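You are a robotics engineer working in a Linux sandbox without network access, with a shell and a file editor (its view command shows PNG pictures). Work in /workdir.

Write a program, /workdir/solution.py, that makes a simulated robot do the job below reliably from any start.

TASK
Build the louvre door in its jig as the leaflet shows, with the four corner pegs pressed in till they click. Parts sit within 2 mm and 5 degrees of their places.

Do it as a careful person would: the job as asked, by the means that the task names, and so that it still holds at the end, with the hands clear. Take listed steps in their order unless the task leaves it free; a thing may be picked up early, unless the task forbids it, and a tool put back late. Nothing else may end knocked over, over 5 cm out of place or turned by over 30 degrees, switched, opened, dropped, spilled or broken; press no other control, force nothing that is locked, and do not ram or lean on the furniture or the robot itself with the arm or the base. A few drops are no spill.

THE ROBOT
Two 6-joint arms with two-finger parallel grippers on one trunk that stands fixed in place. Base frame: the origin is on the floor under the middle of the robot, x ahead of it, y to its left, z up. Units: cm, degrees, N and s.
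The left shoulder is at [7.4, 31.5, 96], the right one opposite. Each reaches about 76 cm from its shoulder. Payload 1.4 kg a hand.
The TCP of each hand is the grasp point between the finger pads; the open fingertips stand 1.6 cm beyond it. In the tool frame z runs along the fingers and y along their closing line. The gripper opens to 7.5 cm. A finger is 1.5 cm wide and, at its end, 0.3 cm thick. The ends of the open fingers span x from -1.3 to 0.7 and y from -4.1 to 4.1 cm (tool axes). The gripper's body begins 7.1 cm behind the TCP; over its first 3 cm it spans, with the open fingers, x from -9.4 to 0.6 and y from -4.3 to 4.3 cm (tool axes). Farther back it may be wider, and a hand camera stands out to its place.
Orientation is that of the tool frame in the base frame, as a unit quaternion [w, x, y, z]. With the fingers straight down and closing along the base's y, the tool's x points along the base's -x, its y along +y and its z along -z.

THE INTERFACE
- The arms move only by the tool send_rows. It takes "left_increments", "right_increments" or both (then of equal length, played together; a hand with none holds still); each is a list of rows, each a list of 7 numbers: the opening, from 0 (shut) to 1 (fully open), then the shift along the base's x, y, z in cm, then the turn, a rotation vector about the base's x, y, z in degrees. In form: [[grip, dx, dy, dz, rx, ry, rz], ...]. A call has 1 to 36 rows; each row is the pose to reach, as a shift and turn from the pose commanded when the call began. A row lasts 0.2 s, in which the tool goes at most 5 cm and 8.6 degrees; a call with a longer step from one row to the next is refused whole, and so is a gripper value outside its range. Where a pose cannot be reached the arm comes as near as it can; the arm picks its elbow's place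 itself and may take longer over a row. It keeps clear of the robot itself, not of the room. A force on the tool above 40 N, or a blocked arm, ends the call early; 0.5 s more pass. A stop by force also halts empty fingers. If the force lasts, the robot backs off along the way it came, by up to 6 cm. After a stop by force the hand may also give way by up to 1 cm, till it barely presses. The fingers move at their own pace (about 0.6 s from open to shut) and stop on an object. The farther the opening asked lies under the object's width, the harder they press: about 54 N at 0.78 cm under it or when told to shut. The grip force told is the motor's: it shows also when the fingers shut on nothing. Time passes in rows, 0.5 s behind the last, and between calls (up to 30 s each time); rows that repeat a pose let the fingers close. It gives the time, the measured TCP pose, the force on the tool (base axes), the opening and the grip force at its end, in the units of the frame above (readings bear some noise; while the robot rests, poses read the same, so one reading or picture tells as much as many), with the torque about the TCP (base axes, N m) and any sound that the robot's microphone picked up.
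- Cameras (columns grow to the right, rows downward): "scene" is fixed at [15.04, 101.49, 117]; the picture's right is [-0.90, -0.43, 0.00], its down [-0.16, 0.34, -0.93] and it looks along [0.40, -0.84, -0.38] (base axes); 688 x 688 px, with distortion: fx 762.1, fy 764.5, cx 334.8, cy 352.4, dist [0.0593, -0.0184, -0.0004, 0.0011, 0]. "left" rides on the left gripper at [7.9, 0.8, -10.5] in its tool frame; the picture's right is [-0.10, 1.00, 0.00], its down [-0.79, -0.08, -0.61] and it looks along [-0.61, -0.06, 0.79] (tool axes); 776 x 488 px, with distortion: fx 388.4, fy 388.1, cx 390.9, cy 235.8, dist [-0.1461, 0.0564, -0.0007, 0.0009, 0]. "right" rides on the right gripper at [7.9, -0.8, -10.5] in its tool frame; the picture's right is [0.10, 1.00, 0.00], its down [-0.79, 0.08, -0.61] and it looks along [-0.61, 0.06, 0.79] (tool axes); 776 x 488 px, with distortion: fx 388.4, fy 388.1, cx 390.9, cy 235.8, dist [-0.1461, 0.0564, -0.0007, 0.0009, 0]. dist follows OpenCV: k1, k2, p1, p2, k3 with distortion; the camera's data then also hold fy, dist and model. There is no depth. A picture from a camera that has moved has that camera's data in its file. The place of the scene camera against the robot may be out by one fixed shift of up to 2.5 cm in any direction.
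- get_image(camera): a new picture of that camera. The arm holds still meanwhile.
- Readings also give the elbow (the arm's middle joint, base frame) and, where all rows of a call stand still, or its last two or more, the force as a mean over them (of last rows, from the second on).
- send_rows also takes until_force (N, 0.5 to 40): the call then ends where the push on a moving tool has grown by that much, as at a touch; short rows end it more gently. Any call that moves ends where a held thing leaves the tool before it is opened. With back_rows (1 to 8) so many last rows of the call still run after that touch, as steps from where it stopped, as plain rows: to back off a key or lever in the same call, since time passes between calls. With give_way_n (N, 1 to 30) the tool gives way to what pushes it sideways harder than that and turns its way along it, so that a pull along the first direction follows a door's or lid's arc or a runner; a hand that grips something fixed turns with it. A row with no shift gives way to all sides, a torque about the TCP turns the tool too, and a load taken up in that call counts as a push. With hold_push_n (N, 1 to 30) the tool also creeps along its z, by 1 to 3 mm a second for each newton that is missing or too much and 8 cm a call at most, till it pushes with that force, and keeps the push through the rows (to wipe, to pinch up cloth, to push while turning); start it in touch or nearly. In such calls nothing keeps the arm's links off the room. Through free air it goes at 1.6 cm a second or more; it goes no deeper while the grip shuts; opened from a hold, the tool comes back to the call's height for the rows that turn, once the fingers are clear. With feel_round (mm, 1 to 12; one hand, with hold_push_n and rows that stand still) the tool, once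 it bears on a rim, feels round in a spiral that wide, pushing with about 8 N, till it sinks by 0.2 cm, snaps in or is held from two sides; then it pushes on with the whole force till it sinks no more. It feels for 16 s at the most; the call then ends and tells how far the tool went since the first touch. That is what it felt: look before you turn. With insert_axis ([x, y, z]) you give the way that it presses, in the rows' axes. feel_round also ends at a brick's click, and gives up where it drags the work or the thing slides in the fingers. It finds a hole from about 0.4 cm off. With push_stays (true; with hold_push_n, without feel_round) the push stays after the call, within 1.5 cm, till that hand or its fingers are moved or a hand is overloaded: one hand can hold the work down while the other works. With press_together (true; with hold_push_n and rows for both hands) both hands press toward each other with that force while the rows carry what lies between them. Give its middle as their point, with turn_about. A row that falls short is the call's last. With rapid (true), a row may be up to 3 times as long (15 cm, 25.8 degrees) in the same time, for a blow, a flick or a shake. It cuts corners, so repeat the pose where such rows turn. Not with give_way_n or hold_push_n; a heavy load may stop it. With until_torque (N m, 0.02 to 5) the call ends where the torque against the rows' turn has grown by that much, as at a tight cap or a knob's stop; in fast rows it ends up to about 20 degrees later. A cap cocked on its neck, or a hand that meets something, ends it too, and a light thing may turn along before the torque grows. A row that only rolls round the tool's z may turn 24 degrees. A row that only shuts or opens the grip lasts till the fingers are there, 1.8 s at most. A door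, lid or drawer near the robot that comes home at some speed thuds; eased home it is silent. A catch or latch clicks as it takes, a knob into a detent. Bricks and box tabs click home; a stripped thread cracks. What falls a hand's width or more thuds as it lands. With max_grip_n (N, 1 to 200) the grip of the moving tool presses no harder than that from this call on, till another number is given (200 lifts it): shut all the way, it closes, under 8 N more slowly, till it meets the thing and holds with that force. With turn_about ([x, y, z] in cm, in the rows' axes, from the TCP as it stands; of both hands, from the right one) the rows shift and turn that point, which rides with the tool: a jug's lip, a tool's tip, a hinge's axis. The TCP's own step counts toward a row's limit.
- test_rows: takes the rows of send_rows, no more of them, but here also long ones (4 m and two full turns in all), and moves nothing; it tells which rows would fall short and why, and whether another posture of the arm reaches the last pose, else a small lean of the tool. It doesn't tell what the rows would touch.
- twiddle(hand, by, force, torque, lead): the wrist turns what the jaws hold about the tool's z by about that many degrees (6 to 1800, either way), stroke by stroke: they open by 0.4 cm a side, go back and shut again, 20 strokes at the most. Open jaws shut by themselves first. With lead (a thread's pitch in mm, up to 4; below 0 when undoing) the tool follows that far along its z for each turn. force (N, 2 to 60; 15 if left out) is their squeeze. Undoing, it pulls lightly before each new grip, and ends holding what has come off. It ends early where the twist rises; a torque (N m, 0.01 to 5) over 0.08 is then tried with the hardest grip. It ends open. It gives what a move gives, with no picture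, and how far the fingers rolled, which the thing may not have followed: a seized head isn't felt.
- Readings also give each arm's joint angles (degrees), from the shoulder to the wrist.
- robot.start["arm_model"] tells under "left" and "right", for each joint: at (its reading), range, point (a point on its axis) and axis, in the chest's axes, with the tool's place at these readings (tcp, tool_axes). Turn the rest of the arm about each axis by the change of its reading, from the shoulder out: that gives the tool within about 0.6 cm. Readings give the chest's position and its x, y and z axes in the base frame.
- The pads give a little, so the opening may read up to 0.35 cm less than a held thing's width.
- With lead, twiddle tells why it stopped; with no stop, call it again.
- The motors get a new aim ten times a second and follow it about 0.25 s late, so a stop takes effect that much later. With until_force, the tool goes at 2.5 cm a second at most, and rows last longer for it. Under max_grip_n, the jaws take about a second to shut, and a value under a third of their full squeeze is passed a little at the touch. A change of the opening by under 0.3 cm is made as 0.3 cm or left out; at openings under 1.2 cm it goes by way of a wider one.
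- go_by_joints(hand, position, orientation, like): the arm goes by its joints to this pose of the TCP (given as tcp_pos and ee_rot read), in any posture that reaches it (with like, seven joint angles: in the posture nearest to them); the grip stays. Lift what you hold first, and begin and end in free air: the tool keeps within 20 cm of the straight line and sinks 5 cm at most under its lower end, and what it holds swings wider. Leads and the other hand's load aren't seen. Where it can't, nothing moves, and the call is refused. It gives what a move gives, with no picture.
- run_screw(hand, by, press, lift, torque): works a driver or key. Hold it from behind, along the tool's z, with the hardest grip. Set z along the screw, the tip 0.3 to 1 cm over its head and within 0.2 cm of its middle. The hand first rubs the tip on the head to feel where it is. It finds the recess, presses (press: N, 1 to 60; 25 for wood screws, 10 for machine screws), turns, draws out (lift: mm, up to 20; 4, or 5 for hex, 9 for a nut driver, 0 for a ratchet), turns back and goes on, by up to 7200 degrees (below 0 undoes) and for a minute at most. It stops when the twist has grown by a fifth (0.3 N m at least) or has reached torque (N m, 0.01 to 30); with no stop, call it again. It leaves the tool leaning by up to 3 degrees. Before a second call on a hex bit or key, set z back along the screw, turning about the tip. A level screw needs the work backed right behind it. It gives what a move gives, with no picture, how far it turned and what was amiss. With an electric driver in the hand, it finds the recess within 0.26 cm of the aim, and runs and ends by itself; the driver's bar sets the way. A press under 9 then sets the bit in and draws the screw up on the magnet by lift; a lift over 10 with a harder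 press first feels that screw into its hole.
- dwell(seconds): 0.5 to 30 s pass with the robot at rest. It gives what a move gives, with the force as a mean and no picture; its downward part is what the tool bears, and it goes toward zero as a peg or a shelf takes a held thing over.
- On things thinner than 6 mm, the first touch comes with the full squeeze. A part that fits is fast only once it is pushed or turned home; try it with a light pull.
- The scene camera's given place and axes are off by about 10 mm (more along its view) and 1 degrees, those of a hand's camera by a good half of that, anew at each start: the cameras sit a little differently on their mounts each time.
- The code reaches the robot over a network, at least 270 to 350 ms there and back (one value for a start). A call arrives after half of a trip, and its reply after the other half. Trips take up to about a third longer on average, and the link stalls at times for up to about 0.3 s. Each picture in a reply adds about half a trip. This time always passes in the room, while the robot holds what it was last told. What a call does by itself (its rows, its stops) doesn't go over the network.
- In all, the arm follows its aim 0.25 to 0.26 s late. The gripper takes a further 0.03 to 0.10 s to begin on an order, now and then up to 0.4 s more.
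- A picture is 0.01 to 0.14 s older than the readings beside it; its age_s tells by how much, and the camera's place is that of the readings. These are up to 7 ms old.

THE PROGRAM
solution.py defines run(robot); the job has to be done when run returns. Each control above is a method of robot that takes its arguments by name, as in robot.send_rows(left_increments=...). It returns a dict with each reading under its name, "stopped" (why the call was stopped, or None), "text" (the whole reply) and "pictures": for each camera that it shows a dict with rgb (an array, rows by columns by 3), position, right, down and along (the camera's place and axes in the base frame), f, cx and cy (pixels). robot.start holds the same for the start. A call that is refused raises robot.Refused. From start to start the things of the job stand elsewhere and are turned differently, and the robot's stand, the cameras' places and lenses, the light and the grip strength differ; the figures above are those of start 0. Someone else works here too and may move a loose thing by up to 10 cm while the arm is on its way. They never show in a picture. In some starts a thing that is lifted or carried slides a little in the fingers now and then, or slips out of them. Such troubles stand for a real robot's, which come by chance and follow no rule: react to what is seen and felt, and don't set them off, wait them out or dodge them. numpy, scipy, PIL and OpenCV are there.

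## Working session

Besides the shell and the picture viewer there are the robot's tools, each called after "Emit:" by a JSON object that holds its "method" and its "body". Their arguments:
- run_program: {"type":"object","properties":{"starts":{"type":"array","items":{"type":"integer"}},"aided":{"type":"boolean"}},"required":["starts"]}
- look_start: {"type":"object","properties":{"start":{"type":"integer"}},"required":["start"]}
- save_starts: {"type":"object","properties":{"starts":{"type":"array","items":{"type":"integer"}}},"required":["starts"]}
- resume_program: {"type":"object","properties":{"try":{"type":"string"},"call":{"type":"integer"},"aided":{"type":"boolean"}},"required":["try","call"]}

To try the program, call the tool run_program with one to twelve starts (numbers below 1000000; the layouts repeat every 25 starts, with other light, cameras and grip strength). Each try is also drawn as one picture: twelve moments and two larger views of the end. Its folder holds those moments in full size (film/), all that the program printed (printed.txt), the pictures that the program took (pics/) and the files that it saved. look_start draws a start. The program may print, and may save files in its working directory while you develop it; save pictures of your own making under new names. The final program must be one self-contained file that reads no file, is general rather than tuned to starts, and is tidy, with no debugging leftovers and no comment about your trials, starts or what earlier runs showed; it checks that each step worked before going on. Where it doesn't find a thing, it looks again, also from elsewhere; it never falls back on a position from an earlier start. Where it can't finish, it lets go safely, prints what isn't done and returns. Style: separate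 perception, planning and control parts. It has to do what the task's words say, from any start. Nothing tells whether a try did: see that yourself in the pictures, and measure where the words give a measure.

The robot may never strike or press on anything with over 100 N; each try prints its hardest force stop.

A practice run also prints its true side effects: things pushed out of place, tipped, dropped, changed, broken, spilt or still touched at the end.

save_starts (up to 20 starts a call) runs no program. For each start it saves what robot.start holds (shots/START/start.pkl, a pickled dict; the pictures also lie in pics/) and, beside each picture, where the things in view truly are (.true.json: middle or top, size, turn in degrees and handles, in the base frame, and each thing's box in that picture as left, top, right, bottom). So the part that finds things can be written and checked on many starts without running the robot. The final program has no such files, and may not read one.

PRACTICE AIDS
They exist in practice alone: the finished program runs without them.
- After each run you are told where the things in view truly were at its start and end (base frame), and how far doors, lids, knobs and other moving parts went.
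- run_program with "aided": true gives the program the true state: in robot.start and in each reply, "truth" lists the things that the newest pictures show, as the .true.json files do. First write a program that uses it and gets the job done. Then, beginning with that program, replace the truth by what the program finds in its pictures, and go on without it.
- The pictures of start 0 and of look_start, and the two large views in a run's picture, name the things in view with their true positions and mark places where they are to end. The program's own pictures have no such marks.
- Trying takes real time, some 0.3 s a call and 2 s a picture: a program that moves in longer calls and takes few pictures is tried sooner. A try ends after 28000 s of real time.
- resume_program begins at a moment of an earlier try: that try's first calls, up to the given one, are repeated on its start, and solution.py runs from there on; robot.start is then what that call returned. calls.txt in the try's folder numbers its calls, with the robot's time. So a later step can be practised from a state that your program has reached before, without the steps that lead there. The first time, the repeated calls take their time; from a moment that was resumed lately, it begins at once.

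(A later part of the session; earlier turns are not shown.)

```bash
cd /workdir; cat src/e_parts.py src/e_scene.py
```

```text
# ======================================================================================
# The parts and their seats
# ======================================================================================

def is_jig_green(rgb):
    return (rgb[..., 1] > rgb[..., 0] - 4) & (rgb[..., 1] > 60)


def is_pale_wood(rgb):
    return (rgb[..., 0] > 110) & (rgb[..., 1] > 0.68 * rgb[..., 0]) & (rgb[..., 1] < 1.04 * rgb[..., 0])


def is_brown_wood(rgb):
    return (rgb[..., 0] > 40) & (rgb[..., 1] < 0.86 * rgb[..., 0]) & (rgb[..., 2] > 0.25 * rgb[..., 0])


def is_any_wood(rgb):
    return is_pale_wood(rgb) | is_brown_wood(rgb)


def is_jig_or_door(rgb):
    return is_jig_green(rgb) | is_any_wood(rgb)


def is_dark_wood(rgb):
    return (rgb[..., 0] < 210) & (rgb[..., 1] < 0.74 * rgb[..., 0]) & (rgb[..., 2] > 0.2 * rgb[..., 0])


@dataclasses.dataclass(eq=False)
class Kind:
    """A sort of part."""

    name: str
    count: int
    shape: Shape
    size: tuple             # half sizes
    has_colour: object
    symmetries: list        # the turns that leave it as it is
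    askew: tuple            # how far it may be off a level rest: height, roll, pitch
    least_share: float      # of its edges that the pictures must show
    grip_depth: float = 0   # of the fingertips under its top
    grip_offset: float = 0  # from its middle toward the camera, so that an end is in view

    @property
    def lies(self):
        """The ways in which it may lie: rolls about its length that look alike from above, and the heights of its top."""
        supports = np.array([BENCH, TRAY_TOP, 76.0, JIG_FLOOR + PANEL, 77.7, JIG_FLOOR + DOOR_TOP])
        if self is PEG:
            return [((0,), supports + 0.5)]
        if self is SLAT:
            return [((0,), (77.7,)), ((90,), supports + 0.6)]
        if self is STRIP:
            return [((0, 180, 38, -38), supports + 1.5), ((90, -90), supports + 3.4)]
        return [((0, 180), supports + 2.8), ((90, -90), supports + 3.6)]

    @property
    def corners(self):
        return np.array(list(itertools.product(BOTH, BOTH, BOTH))) * self.size

    def coloured(self, view, place, others):
        """The share of the points on the part's top that have its colour."""
        length, width, _ = np.minimum(self.size, 9)
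        along = np.linspace(-0.8, 0.8, 12) * length
        points = apply(place, np.c_[along, np.resize([0.3, -0.3], 12) * width, 0 * along])
        points[:, 2] += 0.85 / np.max(np.abs(place[2, :3]) / self.size) if self is not PEG else 0.15
        points = points[view.shows(points) & ~others.hide(points, view.camera[:3, 3])]
        return min(1.0, self.has_colour(view.colours(points)).mean() / 0.8) if len(points) else 1.0


AS_IT_IS, END_FOR_END = [np.eye(4)], [np.eye(4), turn(z=180)]
ANY_WAY = END_FOR_END + [turn(x=180), turn(y=180)]
ROUND = [end @ turn(x=angle) for end in END_FOR_END for angle in range(0, 360, 10)]

LEFT_STILE = Kind("left stile", 1, stile_shape(1), (14.5, 1.8, 1.4), is_pale_wood, AS_IT_IS, (0.25, 2, 2), 0.7, 1.7, 2.5)
RIGHT_STILE = Kind("right stile", 1, stile_shape(-1), (14.5, 1.8, 1.4), is_pale_wood, AS_IT_IS, (0.25, 2, 2), 0.7, 1.7, 2.5)
RAIL = Kind("rail", 2, rail_shape(), (11.5, 1.8, 1.4), is_pale_wood, END_FOR_END, (0.25, 2, 2), 0.7, 1.7, 4.5)
PEG = Kind("peg", 4, PegShape(), (1.5, 0.49, 0.49), is_dark_wood, ROUND, (0.35, 0.01, 7), 0.48, 0.95, 0.0)
SLAT = Kind("slat", 10, slat_shape(), (8.65, 0.31, 1.3), is_pale_wood, ANY_WAY, (0.25, 3, 1), 0.55, 1.2, 3.0)
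STRIP = Kind("cover strip", 2, strip_shape(), (10.8, 1.7, 0.42), is_brown_wood, END_FOR_END, (0.4, 8, 3), 0.6, 0.75, 4.5)
TRAY = Kind("tray", 1, tray_shape(), (9.5, 1.18, 0.5), is_any_wood, AS_IT_IS, (0.2, 0.5, 0.5), 0.55)


class Part:
    """A loose part: its pose in the base frame, how sure that is, and how well the pictures bore it out."""

    def __init__(self, kind, place, cov):
        self.kind, self.pose, self.cov = kind, place, cov
        self.hits = self.seen = self.looks = 0
        self.sought = False

    @property
    def blocks(self):
        return self.kind.shape.blocks.moved(self.pose)

    @property
    def spine(self):
        return apply(self.pose, np.outer(np.linspace(-0.9, 0.9, 9), (self.kind.size[0], 0, 0)))

    @property
    def way_out(self):
        """A slat that stands in slots is drawn out along them."""
        edgewise = self.pose[:3, 2] * np.sign(self.pose[2, 2])
        return edgewise if self.kind is SLAT and edgewise[2] > 0.6 else UP

    @property
    def share(self):
        return self.hits / max(self.seen, 1)

    @property
    def merit(self):
        return self.hits - 0.8 * (self.seen - self.hits)

    def rests_on(self, solids):
        """Whether it is neither within these solids nor up in the air."""
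        gaps = solids.distance(self.spine)
        outside = np.median(gaps) > -0.25 and gaps.min() > -0.15 - 0.08 * self.kind.size[0]
        return outside and (gaps.min() < max(self.kind.size[1:]) + 0.7 or self.spine[:, 2].min() < 77.2)

    def overlaps(self, other):
        """Whether this is only another reading of the other part, at much the same place."""
        lifts = np.outer(np.arange(-2, 2.1, 0.5), (0, 0, 1))
        body = Blocks([other.pose], [other.kind.size])
        return np.mean(np.min([body.distance(self.spine + lift) for lift in lifts], 0) < (1.2 if self.kind is SLAT else 0.3)) > 0.3


# How a part is led into its seat: one end goes in first and finds its stop, then the rest follows.
# Each station gives the shift along and across the part, the height, the dip of the first end, the roll and the yaw.
LEAD_IN = {
    "stile": [(-0.45, -0.4, 2.4, 3.2, 0, 0), (-0.45, -0.4, 1.05, 3.2, 0, 0), (0.6, -0.4, 1.0, 3.2, 0, 0),
              (0.55, -0.4, 0.42, -0.6, 0, 0), (0.1, 0.75, 0.4, -0.6, 0, 1.2), (0.05, 0.7, -0.6, 0, 0, 1.2),
              (0, 0.3, -0.8, 0, 0, 0.3)],
    "rail": [(-0.35, -0.5, 2.7, 4, 8, 0), (-0.35, -0.5, 1.45, 4, 8, 0), (0.7, -0.5, 1.35, 4, 8, 0), (0.7, -0.5, 0.8, 0, 8, 0),
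             (0.4, 0.5, 0.6, 0, 2, 0), (0.2, 0.4, -0.6, 0, 0, 0), (-0.2, 0, -1.2, 0, -1, 0), (0, 0, -1.2, 0, 0, 0)],
    "peg": [(-0.38, 0, 1.5, 32, 0, 0), (-0.38, 0, 0.5, 32, 0, 0), (0.6, 0, 0.55, 32, 0, 0), (0.5, 0, 0.4, 16, 0, 0),
            (0.3, 0, 0.2, 0, 0, 0), (0, 0, -0.3, 0, 0, 0)],
    "slat": [(-0.17, 0.27, 4.5, 7, 0, -0.6), (-0.17, 0.27, 3.0, 7, 0, -0.6), (0.7, 0.2, 2.45, 7, 0, -0.6),
             (0.7, -0.3, 2.35, 7, 0, -0.6), (1.0, 0.2, 1.6, 1, 0, -0.6), (0.7, 0.15, 0.8, -0.5, 0, -0.4),
             (0.1, 0.05, -0.5, 0, 0, 0)],
    "strip": [(0, -0.4, 1.9, 0, 18, 0), (0, -0.4, 0.55, 0, 18, 0), (0, 0.4, 0.45, 0, 18, 0), (0, 0.3, 0.2, 0, 9, 0),
              (0, 0.15, -0.1, 0, 0, 0), (0, 0, -1.0, 0, 0, 0)],
}
PEG_AIMS = ((0, 0), (0.15, 0.3), (0.15, -0.3), (-0.3, 0), (0, 0), (0.4, 0))  # after each miss, a peg is aimed a little aside


class Seat:
    """A part's place in the jig's frame, with the parts that guide it there and the side on which it has a stop."""

    def __init__(self, name, kind, nominal, lead_in, guides=(), stop_side=1):
        self.name, self.kind, self.nominal = name, kind, nominal
        self.lead_in, self.guides, self.stop_side = lead_in, guides, stop_side
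        self.grip_depth = kind.grip_depth
        self.taken, self.done, self.presses, self.misses = None, False, 0, 0

    def stations(self, tool):
        """The tool's poses on the way in, for a tool that has this pose once the part is home."""
        if self.kind is PEG:
            lean = tool[:3, 2] + 0.1 * tool[:3, 0]
            foot = shift(*self.pose[:3, 3] - (0, 0, PegShape.HALF)) @ turn(z=np.degrees(np.arctan2(lean[1], lean[0])))
            foot = foot @ shift(*PEG_AIMS[self.misses % len(PEG_AIMS)])
        else:
            foot = self.pose @ shift(z=self.kind.shape.points[:, 2].min())
        side = self.stop_side
        return np.array([foot @ shift(along, side * across, height) @ turn(y=dip, z=side * yaw) @ turn(x=-side * roll)
                         for along, across, height, dip, roll, yaw in self.lead_in]) @ inverse(foot) @ tool

    @property
    def pose(self):
        """Where the part belongs, given where its guides have come to lie."""
        moves = [to_twist(inverse(self.nominal) @ level(guide.taken @ inverse(guide.nominal), 0) @ self.nominal)
                 for guide in self.guides]
        return self.nominal @ from_twist(np.mean(moves, 0)) if moves else self.nominal

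    @property
    def poses(self):
        return [self.pose @ symmetry for symmetry in self.kind.symmetries]

    @property
    def way_out(self):
        return UP if self.kind is PEG else self.pose[:3, 2]

    def height_of(self, place):
        """How far a part with this pose stands out of the seat; being aside counts, too."""
        home = self.turned_like(self.pose, place)
        marks = np.outer(BOTH, (1.5, 0, 0)) if self.kind is PEG else self.kind.corners
        offsets = apply(place, marks) - apply(home, marks)
        heights = offsets @ self.way_out
        return max(heights.max(), np.linalg.norm(offsets - np.outer(heights, self.way_out), axis=1).max() - 0.35)

    def note(self, place):
        """A part with this pose has been seen to sit here."""
        place = self.turned_like(place, self.nominal)
        self.taken = place if self.kind in (PEG, SLAT) else level(place, self.nominal[2, 3])

    def turned_like(self, seat_pose, place):
        """The one among the equal poses in this seat that is nearest to the given pose."""
        return max((seat_pose @ symmetry for symmetry in self.kind.symmetries),
                   key=lambda option: np.sum(option[:3, :3] * place[:3, :3]))


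def leaflet_steps():
    """The seats, step by step."""
    sides, ends = {"left": 1, "right": -1}, {"far": 1, "near": -1}
    stiles = [Seat(f"{side} stile", kind, shift(0, 9.7 * sides[side], 1.4), LEAD_IN["stile"], (), sides[side])
              for side, kind in zip(sides, (LEFT_STILE, RIGHT_STILE))]
    rails = [Seat(f"{end} rail", RAIL, shift(12.7 * ends[end], 0, 1.4) @ turn(z=90), LEAD_IN["rail"], stiles, ends[end])
             for end in ends]
    pegs = [Seat(f"{end} {side} peg", PEG, shift(12.7 * ends[end], 9.7 * sides[side], 3.6) @ turn(y=90), LEAD_IN["peg"], [rail])
            for end, rail in zip(ends, rails) for side in sides]
    slats = [Seat(f"slat {k + 1}", SLAT, shift(9 - 2 * k, 0, 1.65) @ turn(y=-SLANT) @ turn(z=90), LEAD_IN["slat"], stiles)
             for k in (9, *range(9))]
    slats[0].grip_depth = 0.8  # a finger that went deeper would be wedged between this slat and the rail
    strips = [Seat(f"{side} cover strip", STRIP, shift(0, 9.7 * sides[side], DOOR_TOP + 0.42), LEAD_IN["strip"], [stile])
              for side, stile in zip(sides, stiles)]
    return stiles, rails, pegs, slats, strips


# ======================================================================================
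# Perception: the jig and the parts on the bench
# ======================================================================================

JIG = jig_shape()
CHEST = Blocks.box((-15, -43.8, 79), (16.3, 43.8, 85.2))
ARM_NOISE = spread(0.08, 0.08, 0.08, 0.15, 0.15, 0.15)
PLAY = spread(0.03, 0.03, 0.01, 0.05, 0.03, 0.15)


class Scene:
    """What is known about the bench."""

    def __init__(self, calibration):
        self.calibration, self.parts, self.steps = calibration, [], leaflet_steps()
        self.load, self.vacated, self.failed_grips = None, {}, []
        self.fixtures = CHEST + Blocks.box((0, -120, 60), (120, 120, BENCH))
        self.first_jig, self.red_at_foot = None, 0.0

    @property
    def jig(self):
        return self.calibration.jig()

    @property
    def seats(self):
        return list(itertools.chain(*self.steps))

    def door(self, without=None):
        """The jig with the parts in it as one shape."""
        shape = Shape()
        shape.include(JIG, np.eye(4))
        for seat in self.seats:
            if seat.taken is not None and seat is not without:
                shape.include(seat.kind.shape, seat.taken)
        return shape

    def mark_out(self):
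        """The work is laid out round the jig; the leaflet leans back on a stand behind it, and a wall may be at the bench's end."""
        self.first_jig = self.jig
        middle = shift(*self.jig[:2, 3], BENCH)
        self.fixtures += Blocks.box((0, -22, -1), (12, 22, 32), middle @ shift(22) @ turn(y=24))
        self.fixtures += Blocks.box((-80, -90, 0), (80, -76, 80), middle)

    def in_work_area(self, place):
        return (np.abs(place - self.first_jig)[:2, 3] < (30, 62)).all()

    def loose(self, *without):
        return sum((part.blocks for part in self.parts if part not in without), Blocks())

    def obstacles(self, *without):
        return self.fixtures + self.door().blocks.moved(self.jig) + self.loose(*without)

    def over_jig(self, place):
        return (np.abs(inverse(self.jig) @ place)[:2, 3] < (15, 12.5)).all()

    def known(self, kind):
        return [part for part in self.parts if part.kind is kind]

    def missing(self, kind):
        return kind.count - len(self.known(kind)) - sum(seat.kind is kind and seat.taken is not None for seat in self.seats)

    def arm_doubt(self, view, place):
        """Covariance of a pose in a picture that stems from the arm, as a twist about that pose."""
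        if view.doubt is None:
            view.doubt = self.calibration.tool_spread(view.hand, backward(view.hand, view.reading)) + 2 * ARM_NOISE
        return carry_spread(view.doubt, inverse(place) @ view.tool)

    # ---- the jig

    def find_jig(self, view, expected=()):
        """Search the whole picture for the jig."""
        self.calibration.hold_jig()
        colour = is_jig_green if self.steps[0][0].taken is None else is_jig_or_door
        guesses = [guess @ turn(z=90 * round((heading(self.jig) - heading(guess)) / 90))
                   for guess in itertools.islice(propose([view], (16.1, 13.3), colour, JIG_FLOOR), 3)]
        fits = [locate(view, self.door(), guess, self.arm_doubt(view, guess) + spread(2.5, 2.5, 0.1, 0.1, 0.1, 5),
                       self.hiding(view), searches=3, enough=0.76) for guess in [*guesses, *expected]]
        LOG("    find jig", [(fit.count, round(fit.share, 2), fit.pose[:2, 3].round(1).tolist()) for fit in fits])  # dev
        fits = [fit for fit in fits if fit.share > 0.6 and fit.count > 90]
        if not fits:
            return None
        fit = max(fits, key=lambda fit: fit.merit)
        self.calibration.forget_jig(fit.pose)
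        return self.learn(view, fit)

    def hiding(self, view):
        """What may hide the door in this picture."""
        load = self.load
        held = load.part.kind.shape.blocks.moved(view.tool @ load.held) if load and load.hand == view.hand else Blocks()
        return held + self.loose() + CHEST

    def sight_jig(self, view, least_share=0.5):
        """The jig's pose as this picture shows it, or None."""
        self.calibration.loosen_jig(0.04, 0.08)
        fit = locate(view, self.door(), self.jig, self.arm_doubt(view, self.jig), self.hiding(view), enough=0.72)
        LOG(f"    door v{view.number} n={fit.count} s={fit.share:.2f}", to_twist(inverse(view.tool) @ self.jig @ inverse(fit.pose) @ view.tool))  # dev
        if fit.share < least_share or fit.count < 30:
            return None
        return self.learn(view, fit)

    def sight_strained(self, view):
        """The jig's pose in a picture taken while the arm bears on it and bends, or None; that teaches nothing."""
        cov = self.arm_doubt(view, self.jig) + spread(0.25, 0.25, 0.25, 0.4, 0.4, 0.4)
        fit = locate(view, self.door(), self.jig, cov, self.hiding(view), enough=0.72)
        LOG(f"    strained v{view.number} n={fit.count} s={fit.share:.2f}", to_twist(inverse(self.jig) @ fit.pose))  # dev
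        return fit.pose if fit.share > 0.6 and fit.count > 25 else None

    def learn(self, view, fit):
        tool_in_jig = inverse(fit.pose) @ view.tool
        cov = carry_spread(2 * np.linalg.inv(fit.information + 0.1 * np.eye(6)), inverse(tool_in_jig)) + ARM_NOISE
        self.calibration.learn(view.hand, backward(view.hand, view.reading), tool_in_jig, cov)
        view.tool = self.calibration.truly(view.hand, view.reading)
        return view.tool @ inverse(tool_in_jig)

    def weigh_corners(self, view, jig):
        """Gather evidence on which end of the jig has the red corners."""
        for end, side in itertools.product(BOTH, BOTH):
            points = apply(jig, [(end * 15.3, side * y, 1.0) for y in (9.5, 10.3, 11.0)]
                           + [(end * x, side * 12.3, 1.0) for x in (12.5, 13.3, 14.0)])
            red, green, _ = view.colours(points[view.shows(points)]).T
            self.red_at_foot -= end * np.sum((red - green) / (red + green + 1) - 0.2)

    def sight_seated(self, view, jig, seat, guess, cov):
        """Fit a part that lies in the jig; the poses are in the jig's frame."""
        fit = locate(view, seat.kind.shape, jig @ guess, cov, self.hiding(view) + self.door(seat).blocks.moved(jig))
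        fit.pose = inverse(jig) @ fit.pose
        return fit

    def sight_in_seat(self, view, jig, seat):
        """The fit of the part that was put into this seat, or None."""
        kind = seat.kind
        covs = [spread(0.8, 0.08, 0.08, 0.01, 2, 2)] if kind is PEG else \
            [spread(0.12, 0.1, 0.15, 1, 0.6, 0.5), spread(0.5, 0.4, 0.8, 5, 3, 2)]
        fits = [self.sight_seated(view, jig, seat, seat.taken, cov) for cov in covs]
        LOG("      in seat", [(fit.count, round(fit.share, 2)) for fit in fits])  # dev
        fit = fits[0] if fits[0].share > fits[-1].share - 0.12 else fits[-1]
        return fit if fit.share > kind.least_share and fit.count > 12 else None

    def sight_guides(self, view, jig, seat):
        """The parts that lead another one in have some play in the jig."""
        for guide in seat.guides:
            fit = self.sight_seated(view, jig, guide, guide.taken, PLAY)
            if fit.share > 0.6:
                guide.taken = level(fit.pose, guide.nominal[2, 3])

    # ---- loose parts

    def follow(self, part, views, others, most=4):
        """Correct a part's pose by each picture that shows it; gives its pose as the last of them shows it."""
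        def cover(view):
            return (view.shows(part.spine) / np.linalg.norm(part.spine - view.camera[:3, 3], axis=1)).mean()

        shown = None
        for view in sorted((view for view in views if cover(view) > 0.003), key=cover, reverse=True)[:most]:
            total = part.cov + self.arm_doubt(view, part.pose)
            fit = locate(view, part.kind.shape, part.pose, total, others, searches=1 + 2 * (len(views) == 1))
            move = to_twist(inverse(part.pose) @ fit.pose)
            coloured = part.kind.coloured(view, fit.pose, others) if len(views) > 1 else 1.0
            part.hits += coloured * fit.count - move @ np.linalg.solve(total, move)
            part.seen += len(fit.seen)
            if coloured * fit.share > 0.4 and fit.count > 12:
                gain, shown = part.cov @ np.linalg.inv(total), fit
                part.pose = part.pose @ from_twist(gain @ move)
                part.cov, part.looks = part.cov - gain @ (total - fit.cov) @ gain.T, part.looks + 1
            elif part.seen > 100 and part.share < 0.3:
                break
        return shown

    def sight_close(self, view, part, others):
        """The part's pose as a picture from just above it shows it, or None."""
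        kind, cov = part.kind, part.cov + self.arm_doubt(view, part.pose)
        narrow, wide = (cov + spread(share * kind.size[0], *[aside] * 2, 0, 0, 0) for share, aside in ((0.07, 0.05), (0.3, 0.3)))
        fit, _ = locate_either(view, kind.shape, part.pose, narrow, wide, others)
        LOG(f"    part v{view.number}", fit.count, round(fit.share, 2), to_twist(inverse(part.pose) @ fit.pose))  # dev
        return fit.pose if fit.share > min(kind.least_share, 0.6) - 0.05 and fit.count > 12 else None

    def candidates(self, views, kinds, rolls, heights):
        """Parts of these like kinds, rolled about their length by one of these angles, that the pictures may show."""
        first, others, missing = kinds[0], self.obstacles(), sum(map(self.missing, kinds))
        length, width, depth = np.take(first.size, [0, 2, 1] if rolls[0] % 180 else [0, 1, 2])
        cov = spread(0.1 * length + 0.3, 0.3, *first.askew, 1 + 10 / length)
        clear = []
        for group in [views] + [[view] for view in views]:
            if len(clear) >= missing + (first is PEG and missing):
                return
            for height in heights:
                tops = (top for top in propose(group, (min(length, 11.2), width), first.has_colour, height)
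                        if self.in_work_area(top) and others.distance(top[None, :3, 3])[0] > 0.2 + 0.6 * (first is SLAT))
                for top in itertools.islice(tops, missing + 3):
                    tries = [Part(kind, top @ shift(z=-depth) @ turn(z=yaw) @ turn(x=roll), carry_spread(cov, turn(x=-roll)))
                             for kind in kinds for roll in rolls for yaw in ((0,) if kind.symmetries[1:] else (0, 180))]
                    if any(map(tries[0].overlaps, clear)):
                        continue
                    for part in tries:
                        self.follow(part, views, others)
                    best = max(tries, key=lambda part: part.merit)
                    if np.median(others.distance(best.spine)) > depth - 0.7:
                        clear += [best] if best.share > first.least_share + 0.15 and best.looks >= 2 else []
                        yield best

    def reconsider(self, part, views):
        """The best reading of a part that may lean in any way, by all these pictures."""
        kind, others, length = part.kind, self.obstacles(), part.kind.size[0]
        wide = spread(0.3 + 0.08 * length, 0.4, 0.6, 0.01 if kind is PEG else 20, 2 + 30 / length, 1 + 25 / length)
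        starts, tries = [part.pose] * 4, [part.pose]
        if kind is PEG:
            starts += [level(part.pose) @ turn(z=yaw) @ turn(y=dip) for yaw in range(0, 360, 45) for dip in (25, 65)]
        else:
            starts += [part.pose @ turn(x=roll) for roll in (40, -40)]
            wide = carry_spread(wide, pose(matrix=part.pose[:3, :3].T @ level(part.pose)[:3, :3]))
        for start in starts:
            tries.append(search_pose(views, kind.shape, search_pose(views, kind.shape, start, wide, others), wide / 6, others))
        tries = [Part(kind, place, wide / 12) for place in tries]
        for again in tries:
            self.follow(again, views, others, most=5)
        return max((again for again in tries if again.rests_on(others)), default=Part(kind, part.pose, wide),
                   key=lambda again: again.merit - 40 * max(0, 0.3 - others.distance(again.spine).min()))

    def best_of(self, parts):
        """These readings of missing parts, best first, as long as any is missing and no known part has that place."""
        for part in sorted(parts, key=lambda part: -part.merit):
            if self.missing(part.kind) > 0 and not any(map(part.overlaps, self.parts)):
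                yield part

    def add(self, part):
        """Note a loose part; it cannot be inside what it lies on."""
        up = np.abs(part.pose[2, :3])
        depth = PegShape.RADIUS if part.kind is PEG and up[0] < 0.7 else np.min(part.kind.size / np.maximum(up, 1e-6))
        below = part.pose[:3, 3] - np.outer(np.arange(0, depth, 0.02), UP)
        part.pose = shift(z=0.02 * np.sum(self.obstacles().distance(below) < 0)) @ part.pose
        self.parts.append(part)
        LOG(f"  found {part.kind.name} {part.pose[:3, 3]} yaw {heading(part.pose):.0f} tilt {tilt(part.pose):.0f} share {part.share:.2f}")  # dev

    def discover(self, views, kinds, rolls, heights):
        """Note the parts of these kinds that are still missing and that the pictures show."""
        for part in self.best_of(self.candidates(views, kinds, rolls, heights)):
            if part.share > part.kind.least_share + 0.05 and part.looks >= 2:
                self.add(part)

    def strays(self, views, kind):
        """Readings of a part of this kind that may have come to lie in any way and on anything."""
        guesses, readings = [], []
        for rolls, heights in kind.lies:
            guesses += self.candidates(views, (kind,), rolls, heights)
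        for guess in self.best_of(guesses):
            if len(readings) < 8 and not any(part.share > 0.72 and guess.overlaps(part) for part in readings):
                readings.append(self.reconsider(guess, views))
        return readings

    # ---- the part in the hand

    def sight_load(self, view):
        """Correct the held part's pose in the tool frame; tells whether it has slid in the fingers."""
        kind, held = self.load.part.kind, self.load.held
        wobble = 3 if kind is STRIP else 0.7
        steady, loose = (carry_spread(cov, inverse(held) @ shift(z=1.0))
                         for cov in (spread(0.16, 0.04, 0.1, 0.5, 0.6, 0.5), spread(0.5, 0.04, 0.5, wobble, 7, wobble)))
        fit, slid = locate_either(view, kind.shape, view.tool @ held, steady, loose, handicap={SLAT: 25, PEG: 5}.get(kind, 1))
        if fit.share < 0.4:
            swivelled = (view.tool @ shift(z=1) @ turn(y=angle) @ shift(z=-1) @ held for angle in (15, -15, 30, -30, 45, -45))
            fits = [locate(view, kind.shape, guess, loose) for guess in swivelled]
            LOG("      swivelled", [(fit.count, round(fit.share, 2)) for fit in fits])  # dev
            fit, slid = max((fit for fit in fits if fit.share > 0.55 and fit.count > 12), key=lambda fit: fit.merit, default=fit), True
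        LOG(f"    held v{view.number} n={fit.count} s={fit.share:.2f}", to_twist(inverse(held) @ inverse(view.tool) @ fit.pose), "SLID" * slid)  # dev
        if fit.share > 0.4:
            self.load.held = inverse(view.tool) @ fit.pose
        return slid
```

```bash
cd /workdir; cat src/f_planning.py
```

```text
# ======================================================================================
# Planning: clearances, routes, viewpoints
# ======================================================================================

HOVER, DRAW_BACK = 4.5, 10.0
FINGERTIPS = shift(z=FINGER_TIP)
UNDER_CHEST = CHEST + CHEST.moved(shift(z=-4.5))


def pointing(yaw=0.0, pitch=0.0, roll=0.0):
    """Fingers down with the camera on the -x side; a positive pitch lowers the camera's side."""
    return turn(z=yaw) @ turn(x=roll) @ turn(y=180 - pitch)


@functools.cache
def gripper_cloud(opening):
    """Balls that cover the gripper, its camera and the wrist: x, y, z and radius, in the tool frame."""
    balls = []
    along, rear, thick = np.array(FINGER_SECTIONS)[::-1].T
    for z in (1.6, 1.1, 0.6, 0.0, -0.6, -1.2, -2, -3, -4, -5, -6.1):
        back, out = np.interp(z, along, rear), np.interp(z, along, thick)
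        balls += [(x, side * (opening / 2 + y), z, 0.05 * (FINGER_TIP - z))
                  for x in np.linspace(back, FINGER_FRONT, 4) for y in (0, out) for side in BOTH]
    balls += [(x, y, z, 0.7) for x in (0.4, -3, -6, -9.2) for y in (-4.2, 0, 4.2) for z in (-7.2, -10)]
    balls += [(-4.4, 0, -13, 3.6), (-4.4, 0, -17, 5.5), (1, 0, -12, 1.0), (4.5, 0, -11.5, 1.2), (8.3, 0, -11, 2.1)]
    return np.array(balls)


def gripper_blocks(opening):
    """Boxes that cover the gripper, its camera and the wrist, in the tool frame."""
    blocks = Blocks.box((-9.6, -4.8, -22), (1, 4.8, -6.1)) + Blocks.box((0, -2, -13.5), (10.5, 2, -9))
    along, rear, thick = np.array(FINGER_SECTIONS)[::-1].T
    for side, z in itertools.product(BOTH, np.arange(-6.1, 1, 1.1)):
        blocks += Blocks.box((np.interp(z, along, rear), side * opening / 2, z),
                             (FINGER_FRONT, side * (opening / 2 + np.interp(z, along, thick)), z + 1.1))
    return blocks


def clearance(tool, opening, obstacles, load=None):
    """The least gap between the obstacles and the gripper, or the points that it carries."""
    balls = gripper_cloud(round(opening, 1))
    if load is not None:
        balls = np.vstack([balls, np.c_[load, np.zeros(len(load))]])
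    return (obstacles.near(tool[:3, 3], 26).distance(apply(tool, balls[:, :3])) - balls[:, 3]).min()


def working_gap(scene, hand, tool, opening, obstacles):
    """The clearance at a pose that is come to from above; the robot keeps off its chest by what its motors read."""
    gap = clearance(tool, opening, obstacles)
    if gap > 0 and clearance(tool, opening, UNDER_CHEST) < 4:
        return min(gap, clearance(scene.calibration.as_read(hand, tool), opening, UNDER_CHEST) - 0.8)
    return gap


def joint_path(hand, stations, step=3.5, swing=6.0):
    """Tool poses, one to a row, that pass through these joint angles."""
    path = []
    for start, end in zip(stations, stations[1:]):
        probes = [forward(hand, joints) for joints in np.linspace(start, end, 7)]
        moves = np.array([to_twist(inverse(a) @ b) for a, b in zip(probes, probes[1:])])
        rows = 6 * max(np.linalg.norm(moves[:, :3], axis=1).max() / step,
                       np.linalg.norm(moves[:, 3:], axis=1).max() / swing)
        path += [forward(hand, joints) for joints in np.linspace(start, end, int(rows) + 2)[1:]]
    return path


def routes(hand, start, end):
    """Ways from one pose to another, from the shortest to the widest."""
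    def raised(tool, height, inward):
        joints = backward(hand, shift(z=height) @ tool)
        joints += np.array([0, -1, 1, 0, 0, 0]) * (inward + max(0, 28 - joints[2]) / 2)
        return np.clip(joints, JOINT_LOW + 2, JOINT_HIGH - 2)

    first, last = backward(hand, start), backward(hand, end)
    yield joint_path(hand, [first, last])
    for height, inward in ((2, 0), (4, 0), (7, 0), (5, 6), (10, 0), (10, 10), (14, 20)):
        yield joint_path(hand, [first, raised(start, height, inward), raised(end, height, inward), last])


def viewpoints(target, distance, yaw, pitch=0.0, roll=0.0):
    """Tool poses whose camera sees the target above the fingertips, from the wanted one outward."""
    options = sorted(itertools.product(range(0, -181, -15), BOTH, range(-30, 51, 5), (1, 0.85, 0.7, 1.2)),
                     key=lambda o: (o[0] / 35) ** 2 + ((o[2] - pitch) / 15) ** 2 + ((o[3] - 1) / 0.2) ** 2)
    for aside, side, dip, share in options:
        eye_line = shift(*(share * distance * rot(y=-22) @ (0, 0, -1) - (7.9, 0, -10.5)))
        yield pose(target) @ pointing(yaw + side * aside, dip, roll) @ eye_line


# ======================================================================================
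# Planning: how to take a part so that it can be put where it is wanted
# ======================================================================================

@dataclasses.dataclass
class Plan:
    cost: float
    hand: str
    part: Part
    held: np.ndarray        # the part's pose in the tool frame
    width: float
    opening: float
    roll: float             # of the fingers against the part, as they meet it
    target: np.ndarray = None  # the part's pose in the jig's frame; none if it is to be handed over
    seat: Seat = None       # none if the part is only to be laid down
    has_slid: bool = False

    @property
    def points(self):
        return apply(self.held, np.vstack([self.part.kind.corners, self.part.kind.shape.points[::3]]))


def rest_frames(part):
    """Frames in the part whose z points up and whose y crosses it, each with the half width and the half height."""
    length, width, depth = part.kind.size
    if part.kind is not PEG:
        quarter = max(range(4), key=lambda k: (part.pose @ turn(x=90 * k))[2, 2] + 0.3 * (k == 0))
        return [(part.pose @ turn(x=90 * quarter) @ end, *((depth, width) if quarter % 2 else (width, depth)))
                for end in END_FOR_END]
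    if abs(part.pose[2, 0]) > 0.7:
        return [(pose(part.pose[:3, 3], rot(z=yaw)), width, length) for yaw in range(0, 360, 15)]
    lying = part.pose @ turn(x=np.degrees(np.arctan2(-part.pose[2, 1], part.pose[2, 2])))
    return [(lying @ turn(z=yaw), length if yaw % 180 else width, depth) for yaw in range(0, 360, 90)]


def grip_choices(kind, width, height, for_seat):
    """The pitches, the slants (roll and yaw) and the shifts along the part with which it may be met.

    A slat or a peg may be met at a slant; it turns square to the fingers as they shut.
    A lying peg is stood up by taking it with the hand leaning one way, and leaning the hand the other way.
    """
    pitches, square = range(-40, 41, 5), [(0, 0)]
    if kind is not PEG:
        rolls = (0, 10, -10, 20, -20, 27, -27, 33, -33) if width < 0.4 else (0,)
        if kind is SLAT and width > 0.4:
            return () if for_seat else pitches, [(0, 0), (6, 0), (-6, 0)], (0, -1.5, -3, -6, -9, 1.2, 3.5)
        return pitches, [(roll, 0) for roll in rolls], (0, -1.5, -3, -4.5, 1.2)
    if height > 1:
        return pitches, square, (0,)
    if for_seat:
        return (37, 41, 45) if width < 1 else (), square, (0.45,)
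    if width > 1:
        return (*range(-30, 43, 6), 45, 48), [(0, 0), (0, 12), (0, -12)], (0,)
    return pitches, list(itertools.product((0, 12, -12), (0, 25, -25))), (0, 0.8, -0.8)


def grips(part, seat):
    """Ways to take the part from above, for this seat or for none.

    Each entry is one pose of the part in the shut fingers, with its width and the ways to come by it: cost, tool pose, roll.
    """
    kind, for_seat = part.kind, seat is not None
    for frame, width, height in rest_frames(part):
        pitches, slants, changes = grip_choices(kind, width, height, for_seat)
        lowest = max(height - (seat or kind).grip_depth, 0.03 - height)
        ground = frame[2, 3] - height - (width * abs(frame[2, 1]) if kind is STRIP else 0)
        pivot = frame @ shift(z=0 if kind is PEG else (lowest + height) / 2)
        swings = np.array([pivot @ turn(z=yaw) @ turn(x=roll) @ inverse(pivot) for roll, yaw in slants])
        tips = np.array([(x, y * (width + 0.7), FINGER_TIP, 1) for x in (FINGER_FRONT, FINGER_REAR) for y in BOTH])
        lifts = (0, 0.2, 0.4) if kind is PEG and not for_seat and 0.15 < abs(part.pose[2, 0]) <= 0.7 else (0,)
        for pitch, change, lift in itertools.product(pitches, changes, lifts):
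            corner = max(FINGER_FRONT * np.sin(np.radians(pitch)), FINGER_REAR * np.sin(np.radians(pitch)))
            ahead = 0.85 * np.sin(np.radians(pitch)) if kind is PEG and width > 1 else -kind.grip_offset
            square = frame @ shift(ahead - change, 0, lowest + corner + lift) @ pointing(0, pitch) @ inverse(FINGERTIPS)
            tools = swings @ square
            tools[:, 2, 3] += np.maximum(0, ground + 0.03 - (tools[:, 2] @ tips.T).min(1))
            cost = ((pitch + 5) / 20) ** 2 + (change / min(1.5, kind.size[0] / 2.5)) ** 2 + 12 * lift
            if kind is PEG and width > 1:  # taken by its ends, a peg that leans on something tips up
                cost += 1 + (part.pose[2, 0] / 0.09) ** 2
            if kind is PEG and for_seat and height < 1:
                cost = (45 - pitch) / 8
            yield inverse(square) @ part.pose, 2 * width, cost + np.abs(slants) @ (1 / 4, 1 / 6), tools, np.array(slants)[:, 0]


def reach_costs(calibration, hand, tools):
    """The cost of working near the joints' limits at these poses and just above them."""
    room = np.minimum(calibration.room(hand, tools), calibration.room(hand, shift(z=3) @ tools))
    stretch = np.linalg.norm(tools[..., :3, 3] - arm_base(hand), axis=-1) / 300
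    return np.where((room > 3) & (tools[..., 2, 2] < -0.5), (np.maximum(14 - room, 0) / 5) ** 2 + stretch, np.inf)


def gap_cost(gap):
    return np.inf if gap < 0.02 else 8 * max(0, 0.45 - gap)


def picks(scene, part, hand, seat, obstacles):
    """For each pose of the part in the shut fingers, the best way to come by it; the plans have no target yet."""
    for hold, width, costs, tools, rolls in grips(part, seat):
        costs, best = costs + reach_costs(scene.calibration, hand, tools), None
        for failed in scene.failed_grips:
            costs += 4 * np.exp(-np.square((tools - failed) / (0.35, 0.35, 0.35, 3)).sum((1, 2)))
        for k in np.argsort(costs):
            if costs[k] >= (best.cost if best else np.inf):
                break
            gaps = [(working_gap(scene, hand, tools[k], width + 2 * margin, obstacles), margin) for margin in (0.7, 0.5, 0.3)]
            gap, margin = max(gaps, key=lambda entry: min(entry[0] + 0.1, entry[1]))
            if (cost := costs[k] + gap_cost(gap)) < (best.cost if best else np.inf):
                best = Plan(cost, hand, part, inverse(tools[k]) @ part.pose, width, width + 2 * margin, rolls[k])
        if best:
            yield best, hold


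def best_delivery(scene, hand, options, targets, extras, seat, obstacles, limit=np.inf):
    """The best of these ways to take a part, with the best of these poses in the jig's frame to bring it to; or None."""
    if not options:
        return None
    best, places = None, np.array(targets)[None] @ inverse(np.array([hold for _, hold in options]))[:, None]
    total = reach_costs(scene.calibration, hand, scene.jig @ places) / (2 if seat else 1)
    total += np.array([plan.cost for plan, _ in options])[:, None] + extras
    for k, t in np.transpose(np.unravel_index(np.argsort(total, None)[:3000], total.shape)):
        plan = options[k][0]
        if total[k, t] >= limit:
            break
        gap = working_gap(scene, hand, scene.jig @ places[k, t], plan.width + 0.6, obstacles)
        cost = total[k, t] + gap_cost(gap + 0.8 * (plan.part.kind is SLAT))
        if seat and cost < limit:
            cost += reach_costs(scene.calibration, hand, scene.jig @ seat.stations(places[k, t])[:2]).max()
        if cost < limit:
            best, limit = dataclasses.replace(plan, cost=cost, target=targets[t], seat=seat), cost
    return best


def best_plan(scene, part, targets, extras=0, seat=None, without=()):
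    """The best way to move a part to one of these poses in the jig's frame with one grip, or None."""
    obstacles, best = scene.obstacles(part, *without), None
    for hand in HANDS:
        options = list(picks(scene, part, hand, seat, obstacles))
        best = best_delivery(scene, hand, options, targets, extras, seat, obstacles, best.cost if best else np.inf) or best
    return best


def plan_to_seat(scene, part, seat, without=()):
    """The camera comes very low when a lying peg is taken for its seat; only over the jig is that known to be safe.

    A strip that leans on its dowels can be held by a corner only.
    """
    risk = 12 * (part.kind is PEG and not scene.over_jig(part.pose))
    risk += 10 * (part.kind is STRIP and tilt(part.pose) > 20)
    return best_plan(scene, part, seat.poses, risk, seat, without)


def meeting_costs(calibration, hand, tools):
    """The cost of meeting the other hand at these poses, from straight behind them and with the wrist on its own side."""
    room = np.minimum(calibration.room(hand, tools), calibration.room(hand, tools @ shift(z=-DRAW_BACK)))
    wrists = tools[:, :3, 3] - tools[:, :3, :3] @ WRIST_TO_TCP
    fine = (room > 6) & (wrists[:, 1] * SIDE[hand] > 7) & (wrists[:, 0] > 24) & (wrists[:, 2] > 92)
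    return np.where(fine, (np.maximum(25 - room, 0) / 12) ** 2 + (1 + tools[:, 2, 2]) / 2, np.inf)


def plan_hand_over(scene, load, seat):
    """The other hand's plan to take a held part over in the air and bring it to this seat, or None."""
    kind, taker, giver = load.part.kind, OTHER[load.hand], gripper_blocks(load.width + 1.6)
    places = np.tile(np.eye(4), (12000, 1, 1))
    places[:, :3, :3] = Rotation.random(len(places), random_state=0).as_matrix()
    places[:, :3, 3] = RANDOM.uniform((32, -5, 94), (44, 5, 100), (len(places), 3))
    giving = meeting_costs(scene.calibration, load.hand, places @ inverse(load.held))
    places, giving, options = places[giving < np.inf], giving[giving < np.inf], []
    for (grip, width, costs, _, _), same in itertools.product(grips(Part(kind, np.eye(4), None), seat), kind.symmetries[::2]):
        hold = grip @ same
        gap = min(clearance(load.held @ inverse(hold) @ shift(z=-back), width + 1.8, giver) for back in (0, 2, HOVER))
        if costs[0] < 5 and gap > 0.5 and len(places):
            total = costs[0] + giving + meeting_costs(scene.calibration, taker, places @ inverse(hold)) + max(0, 1.5 - gap)
            options.append((Plan(total.min(), taker, Part(kind, places[total.argmin()], None), hold, width, width + 1.8, 0), hold))
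    return best_delivery(scene, taker, options, seat.poses, 0, seat, scene.obstacles(load.part))


def plans_by_hand_over(scene, part, seat):
    """Ways to take a part so that the other hand can take it over."""
    for hand in HANDS:
        options = sorted(picks(scene, part, hand, None, scene.obstacles(part)), key=lambda option: option[0].cost)
        for plan, hold in options[:12:4]:
            if onward := plan_hand_over(scene, dataclasses.replace(plan, held=hold), seat):
                yield dataclasses.replace(plan, cost=plan.cost + onward.cost + 3)
                break


def spare_place(scene, load):
    """A handy place to put a part down: the first slot of the rack that is free, or where the first stile lay."""
    kind = load.part.kind
    if kind is SLAT:
        places = [place for place in scene.vacated[SLAT] if scene.loose().distance(place[None, :3, 3])[0] > 0.8][:1]
    else:
        first, (place, *_) = next(iter(scene.vacated.items()))
        places = [level(place, place[2, 3] - first.size[2] - kind.shape.points[:, 2].min()) @ shift(x) @ turn(z=yaw)
                  for x in (-5, 0, 5) for yaw in (0, 15, -15)]
    places = np.array([place @ same for place in places for same in kind.symmetries])
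    return places[np.argmin(reach_costs(scene.calibration, load.hand, places @ inverse(load.held)))]


def resting_places(kind):
    """Where a part can be laid down on the jig's panel for a new grip."""
    if kind is PEG:
        return [shift(x, y, PANEL + PegShape.RADIUS) @ turn(z=yaw)
                for x in (-6, -2, 2, 6) for y in (-3.5, 0, 3.5) for yaw in range(0, 180, 30)]
    if kind in (RAIL, LEFT_STILE, RIGHT_STILE):
        return [shift(x, y, PANEL + kind.size[2]) @ end
                for x in (0, 1.5, -1.5) for y in (0, 3.5, -3.5) for end in END_FOR_END[:3 - len(kind.symmetries)]]
    return []


def ways_on(scene, seat):
    """The poses in which a part for this seat can be laid down, and the cost of the way on from each of them."""
    kind, others = seat.kind, scene.known(seat.kind)
    obstacles, ways = scene.obstacles(*others), []
    for place in resting_places(kind):
        resting = Part(kind, scene.jig @ place, None)
        if obstacles.distance(apply(shift(z=0.5) @ resting.pose, kind.corners)).min() > 0.35 \
                and (plan := plan_to_seat(scene, resting, seat, others)):
            ways += [(place @ same, plan.cost + 1.2) for same in kind.symmetries]
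    return zip(*ways) if ways else ((), ())


def plan_next(scene, seat):
    """The next move for this seat; a part that lies on the jig comes first, since it is in the way."""
    parts = scene.known(seat.kind)
    return plan_move(scene, seat, [part for part in parts if scene.over_jig(part.pose)]) or plan_move(scene, seat, parts)


def plan_move(scene, seat, parts):
    """The cheapest move that brings one of these parts to this seat, or on its way there."""
    for pushed_aside in ((), parts) if seat.kind is PEG else ((),):
        plans = [plan for part in parts if (plan := plan_to_seat(scene, part, seat, pushed_aside))]
        if parts and min((plan.cost for plan in plans), default=np.inf) > (6 if seat.kind is PEG else 2):
            targets, onward = ways_on(scene, seat)
            plans += [plan for part in parts if targets and (plan := best_plan(scene, part, targets, onward, None, pushed_aside))]
        if seat.kind is not PEG and min((plan.cost for plan in plans), default=np.inf) > 9:
            plans += [plan for part in parts[:3] for plan in plans_by_hand_over(scene, part, seat)]
        if plans:
            return min(plans, key=lambda plan: plan.cost)
    return None


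def centred(kind, held):
    """A part's pose in the tool frame once the fingers have shut on it."""
    across = max(held[:3, :3].T, key=lambda axis: abs(axis[1]))
    if kind is PEG and abs(held[1, 0]) < 0.7:
        across = np.cross(held[:3, 0], np.cross((0, 1, 0), held[:3, 0]))
    swing = Rotation.align_vectors([(0, 1, 0)], [across * np.sign(across[1])])[0].as_matrix()
    square = shift(z=1) @ pose(matrix=swing) @ shift(z=-1) @ held
    return shift(y=-square[1, 3]) @ square


# ======================================================================================
# Planning: pressing, and shifting the jig
# ======================================================================================

def press_poses(scene, point):
    """Hands and tool poses in the jig's frame, best first, whose shut fingertips bear on this point of it."""
    options = list(itertools.product(range(0, 360, 15), range(0, 46, 5)))
    tools = np.array([shift(*point) @ pointing(yaw, pitch) @ inverse(FINGERTIPS) for yaw, pitch in options])
    costs = [((np.array(options)[:, 1] - 5) / 12) ** 2 + reach_costs(scene.calibration, hand, scene.jig @ tools)
             + reach_costs(scene.calibration, hand, shift(z=-4) @ scene.jig @ tools) for hand in HANDS]
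    obstacles = scene.obstacles()
    for h, k in np.transpose(np.unravel_index(np.argsort(costs, None), np.shape(costs))):
        if costs[h][k] < np.inf and working_gap(scene, HANDS[h], shift(z=2) @ scene.jig @ tools[k], 0, obstacles) > 1.2:
            yield HANDS[h], tools[k]


def jig_handles(scene):
    """Where the jig can be held: frames in it whose y crosses the handle at the fingertips, and the handle's width."""
    stiles, rails, _, _, strips = scene.steps
    handles = [(shift(15.19 * end, 9.3 * side, 0.2) @ turn(z=90), 1.19) for end in BOTH for side in BOTH]
    handles += [(seat.taken @ shift(x, 0, 0.2), 3.6) for seat in stiles if seat.taken is not None for x in (-7, 0)]
    handles += [(seat.taken @ shift(z=z), 3.6) for seat in rails if seat.taken is not None for z in (-0.3, 0.5)]
    return [(frame @ end, width) for frame, width in handles for end in END_FOR_END]


def working_place(scene, seat):
    """The nearest place for the jig at which the arms reach this seat, and it can't tip over the bench's edge.

    Where the red corners are the far ones, the slats lean away from the robot: the jig is set askew for them.
    """
    (x, y), first_jig = scene.jig[:2, 3], scene.first_jig
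    square = 180 * round(heading(scene.jig) / 180)
    if square and seat.kind is SLAT:
        return shift(40.5, first_jig[1, 3] + 0.5, JIG_FLOOR) @ turn(z=square + 24)
    nearest, farthest = 36.7, min(39.8 + abs(y) / 3, 38 + 0.38 * abs(abs(y) - 9.7))
    if seat.kind in (SLAT, STRIP) or seat.kind is PEG and (scene.jig @ seat.pose)[0, 3] < x:
        nearest = max([nearest, first_jig[0, 3] - 9] + [tray.pose[0, 3] - 9 for tray in scene.known(TRAY)])
    if seat.kind in (SLAT, STRIP):
        nearest, farthest = max(nearest, 39.6 * (seat.kind is SLAT)), 44
    return shift(max(min(x, farthest), nearest), y, JIG_FLOOR) @ turn(z=square + np.clip(heading(scene.jig) - square, -4, 4))


def jig_miss(place, goal):
    corners = [(16 * end, 13 * side, 0) for end in BOTH for side in BOTH]
    return np.linalg.norm(apply(place, corners) - apply(goal, corners), axis=1).max()


def plan_haul(scene, goal, hands):
    """The stroke that brings the jig nearest to the goal: hand, tool pose in the jig's frame, opening, last tool pose; or None."""
    obstacles, strokes = scene.obstacles(), []
    for (frame, width), pitch, share in itertools.product(jig_handles(scene), (0, -15, 15, 30), (1, 0.55)):
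        tool = frame @ shift(z=0.012 * abs(pitch)) @ pointing(0, pitch) @ inverse(FINGERTIPS)
        start, end = scene.jig @ tool, between(scene.jig, goal, share) @ tool
        lever, way = np.cross((0, 0, 1), (start - scene.jig)[:3, 3]), (end - start)[:3, 3]
        slide = np.linalg.solve(np.eye(3) + np.outer(lever, lever) / 15 ** 2, way)
        yaw = np.degrees(lever @ slide / 15 ** 2)
        miss = jig_miss(shift(*slide) @ scene.jig @ turn(z=yaw), goal)
        strokes += [(miss + abs(pitch) / 40 - frame[2, 3] * (frame[2, 3] < 1.5) / 5
                     + reach_costs(scene.calibration, hand, np.array([start, end])).sum() / 3, hand, tool, width, end)
                    for hand in hands]
    for cost, hand, tool, width, end in sorted(strokes, key=lambda stroke: stroke[0]):
        for margin in (0.6, 0.25):
            if cost < np.inf and working_gap(scene, hand, scene.jig @ tool, width + 2 * margin, obstacles) > 0.05 \
                    and working_gap(scene, hand, end, width + 2 * margin, scene.fixtures) > 0.5:
                return hand, tool, width + 2 * margin, end
    return None
```

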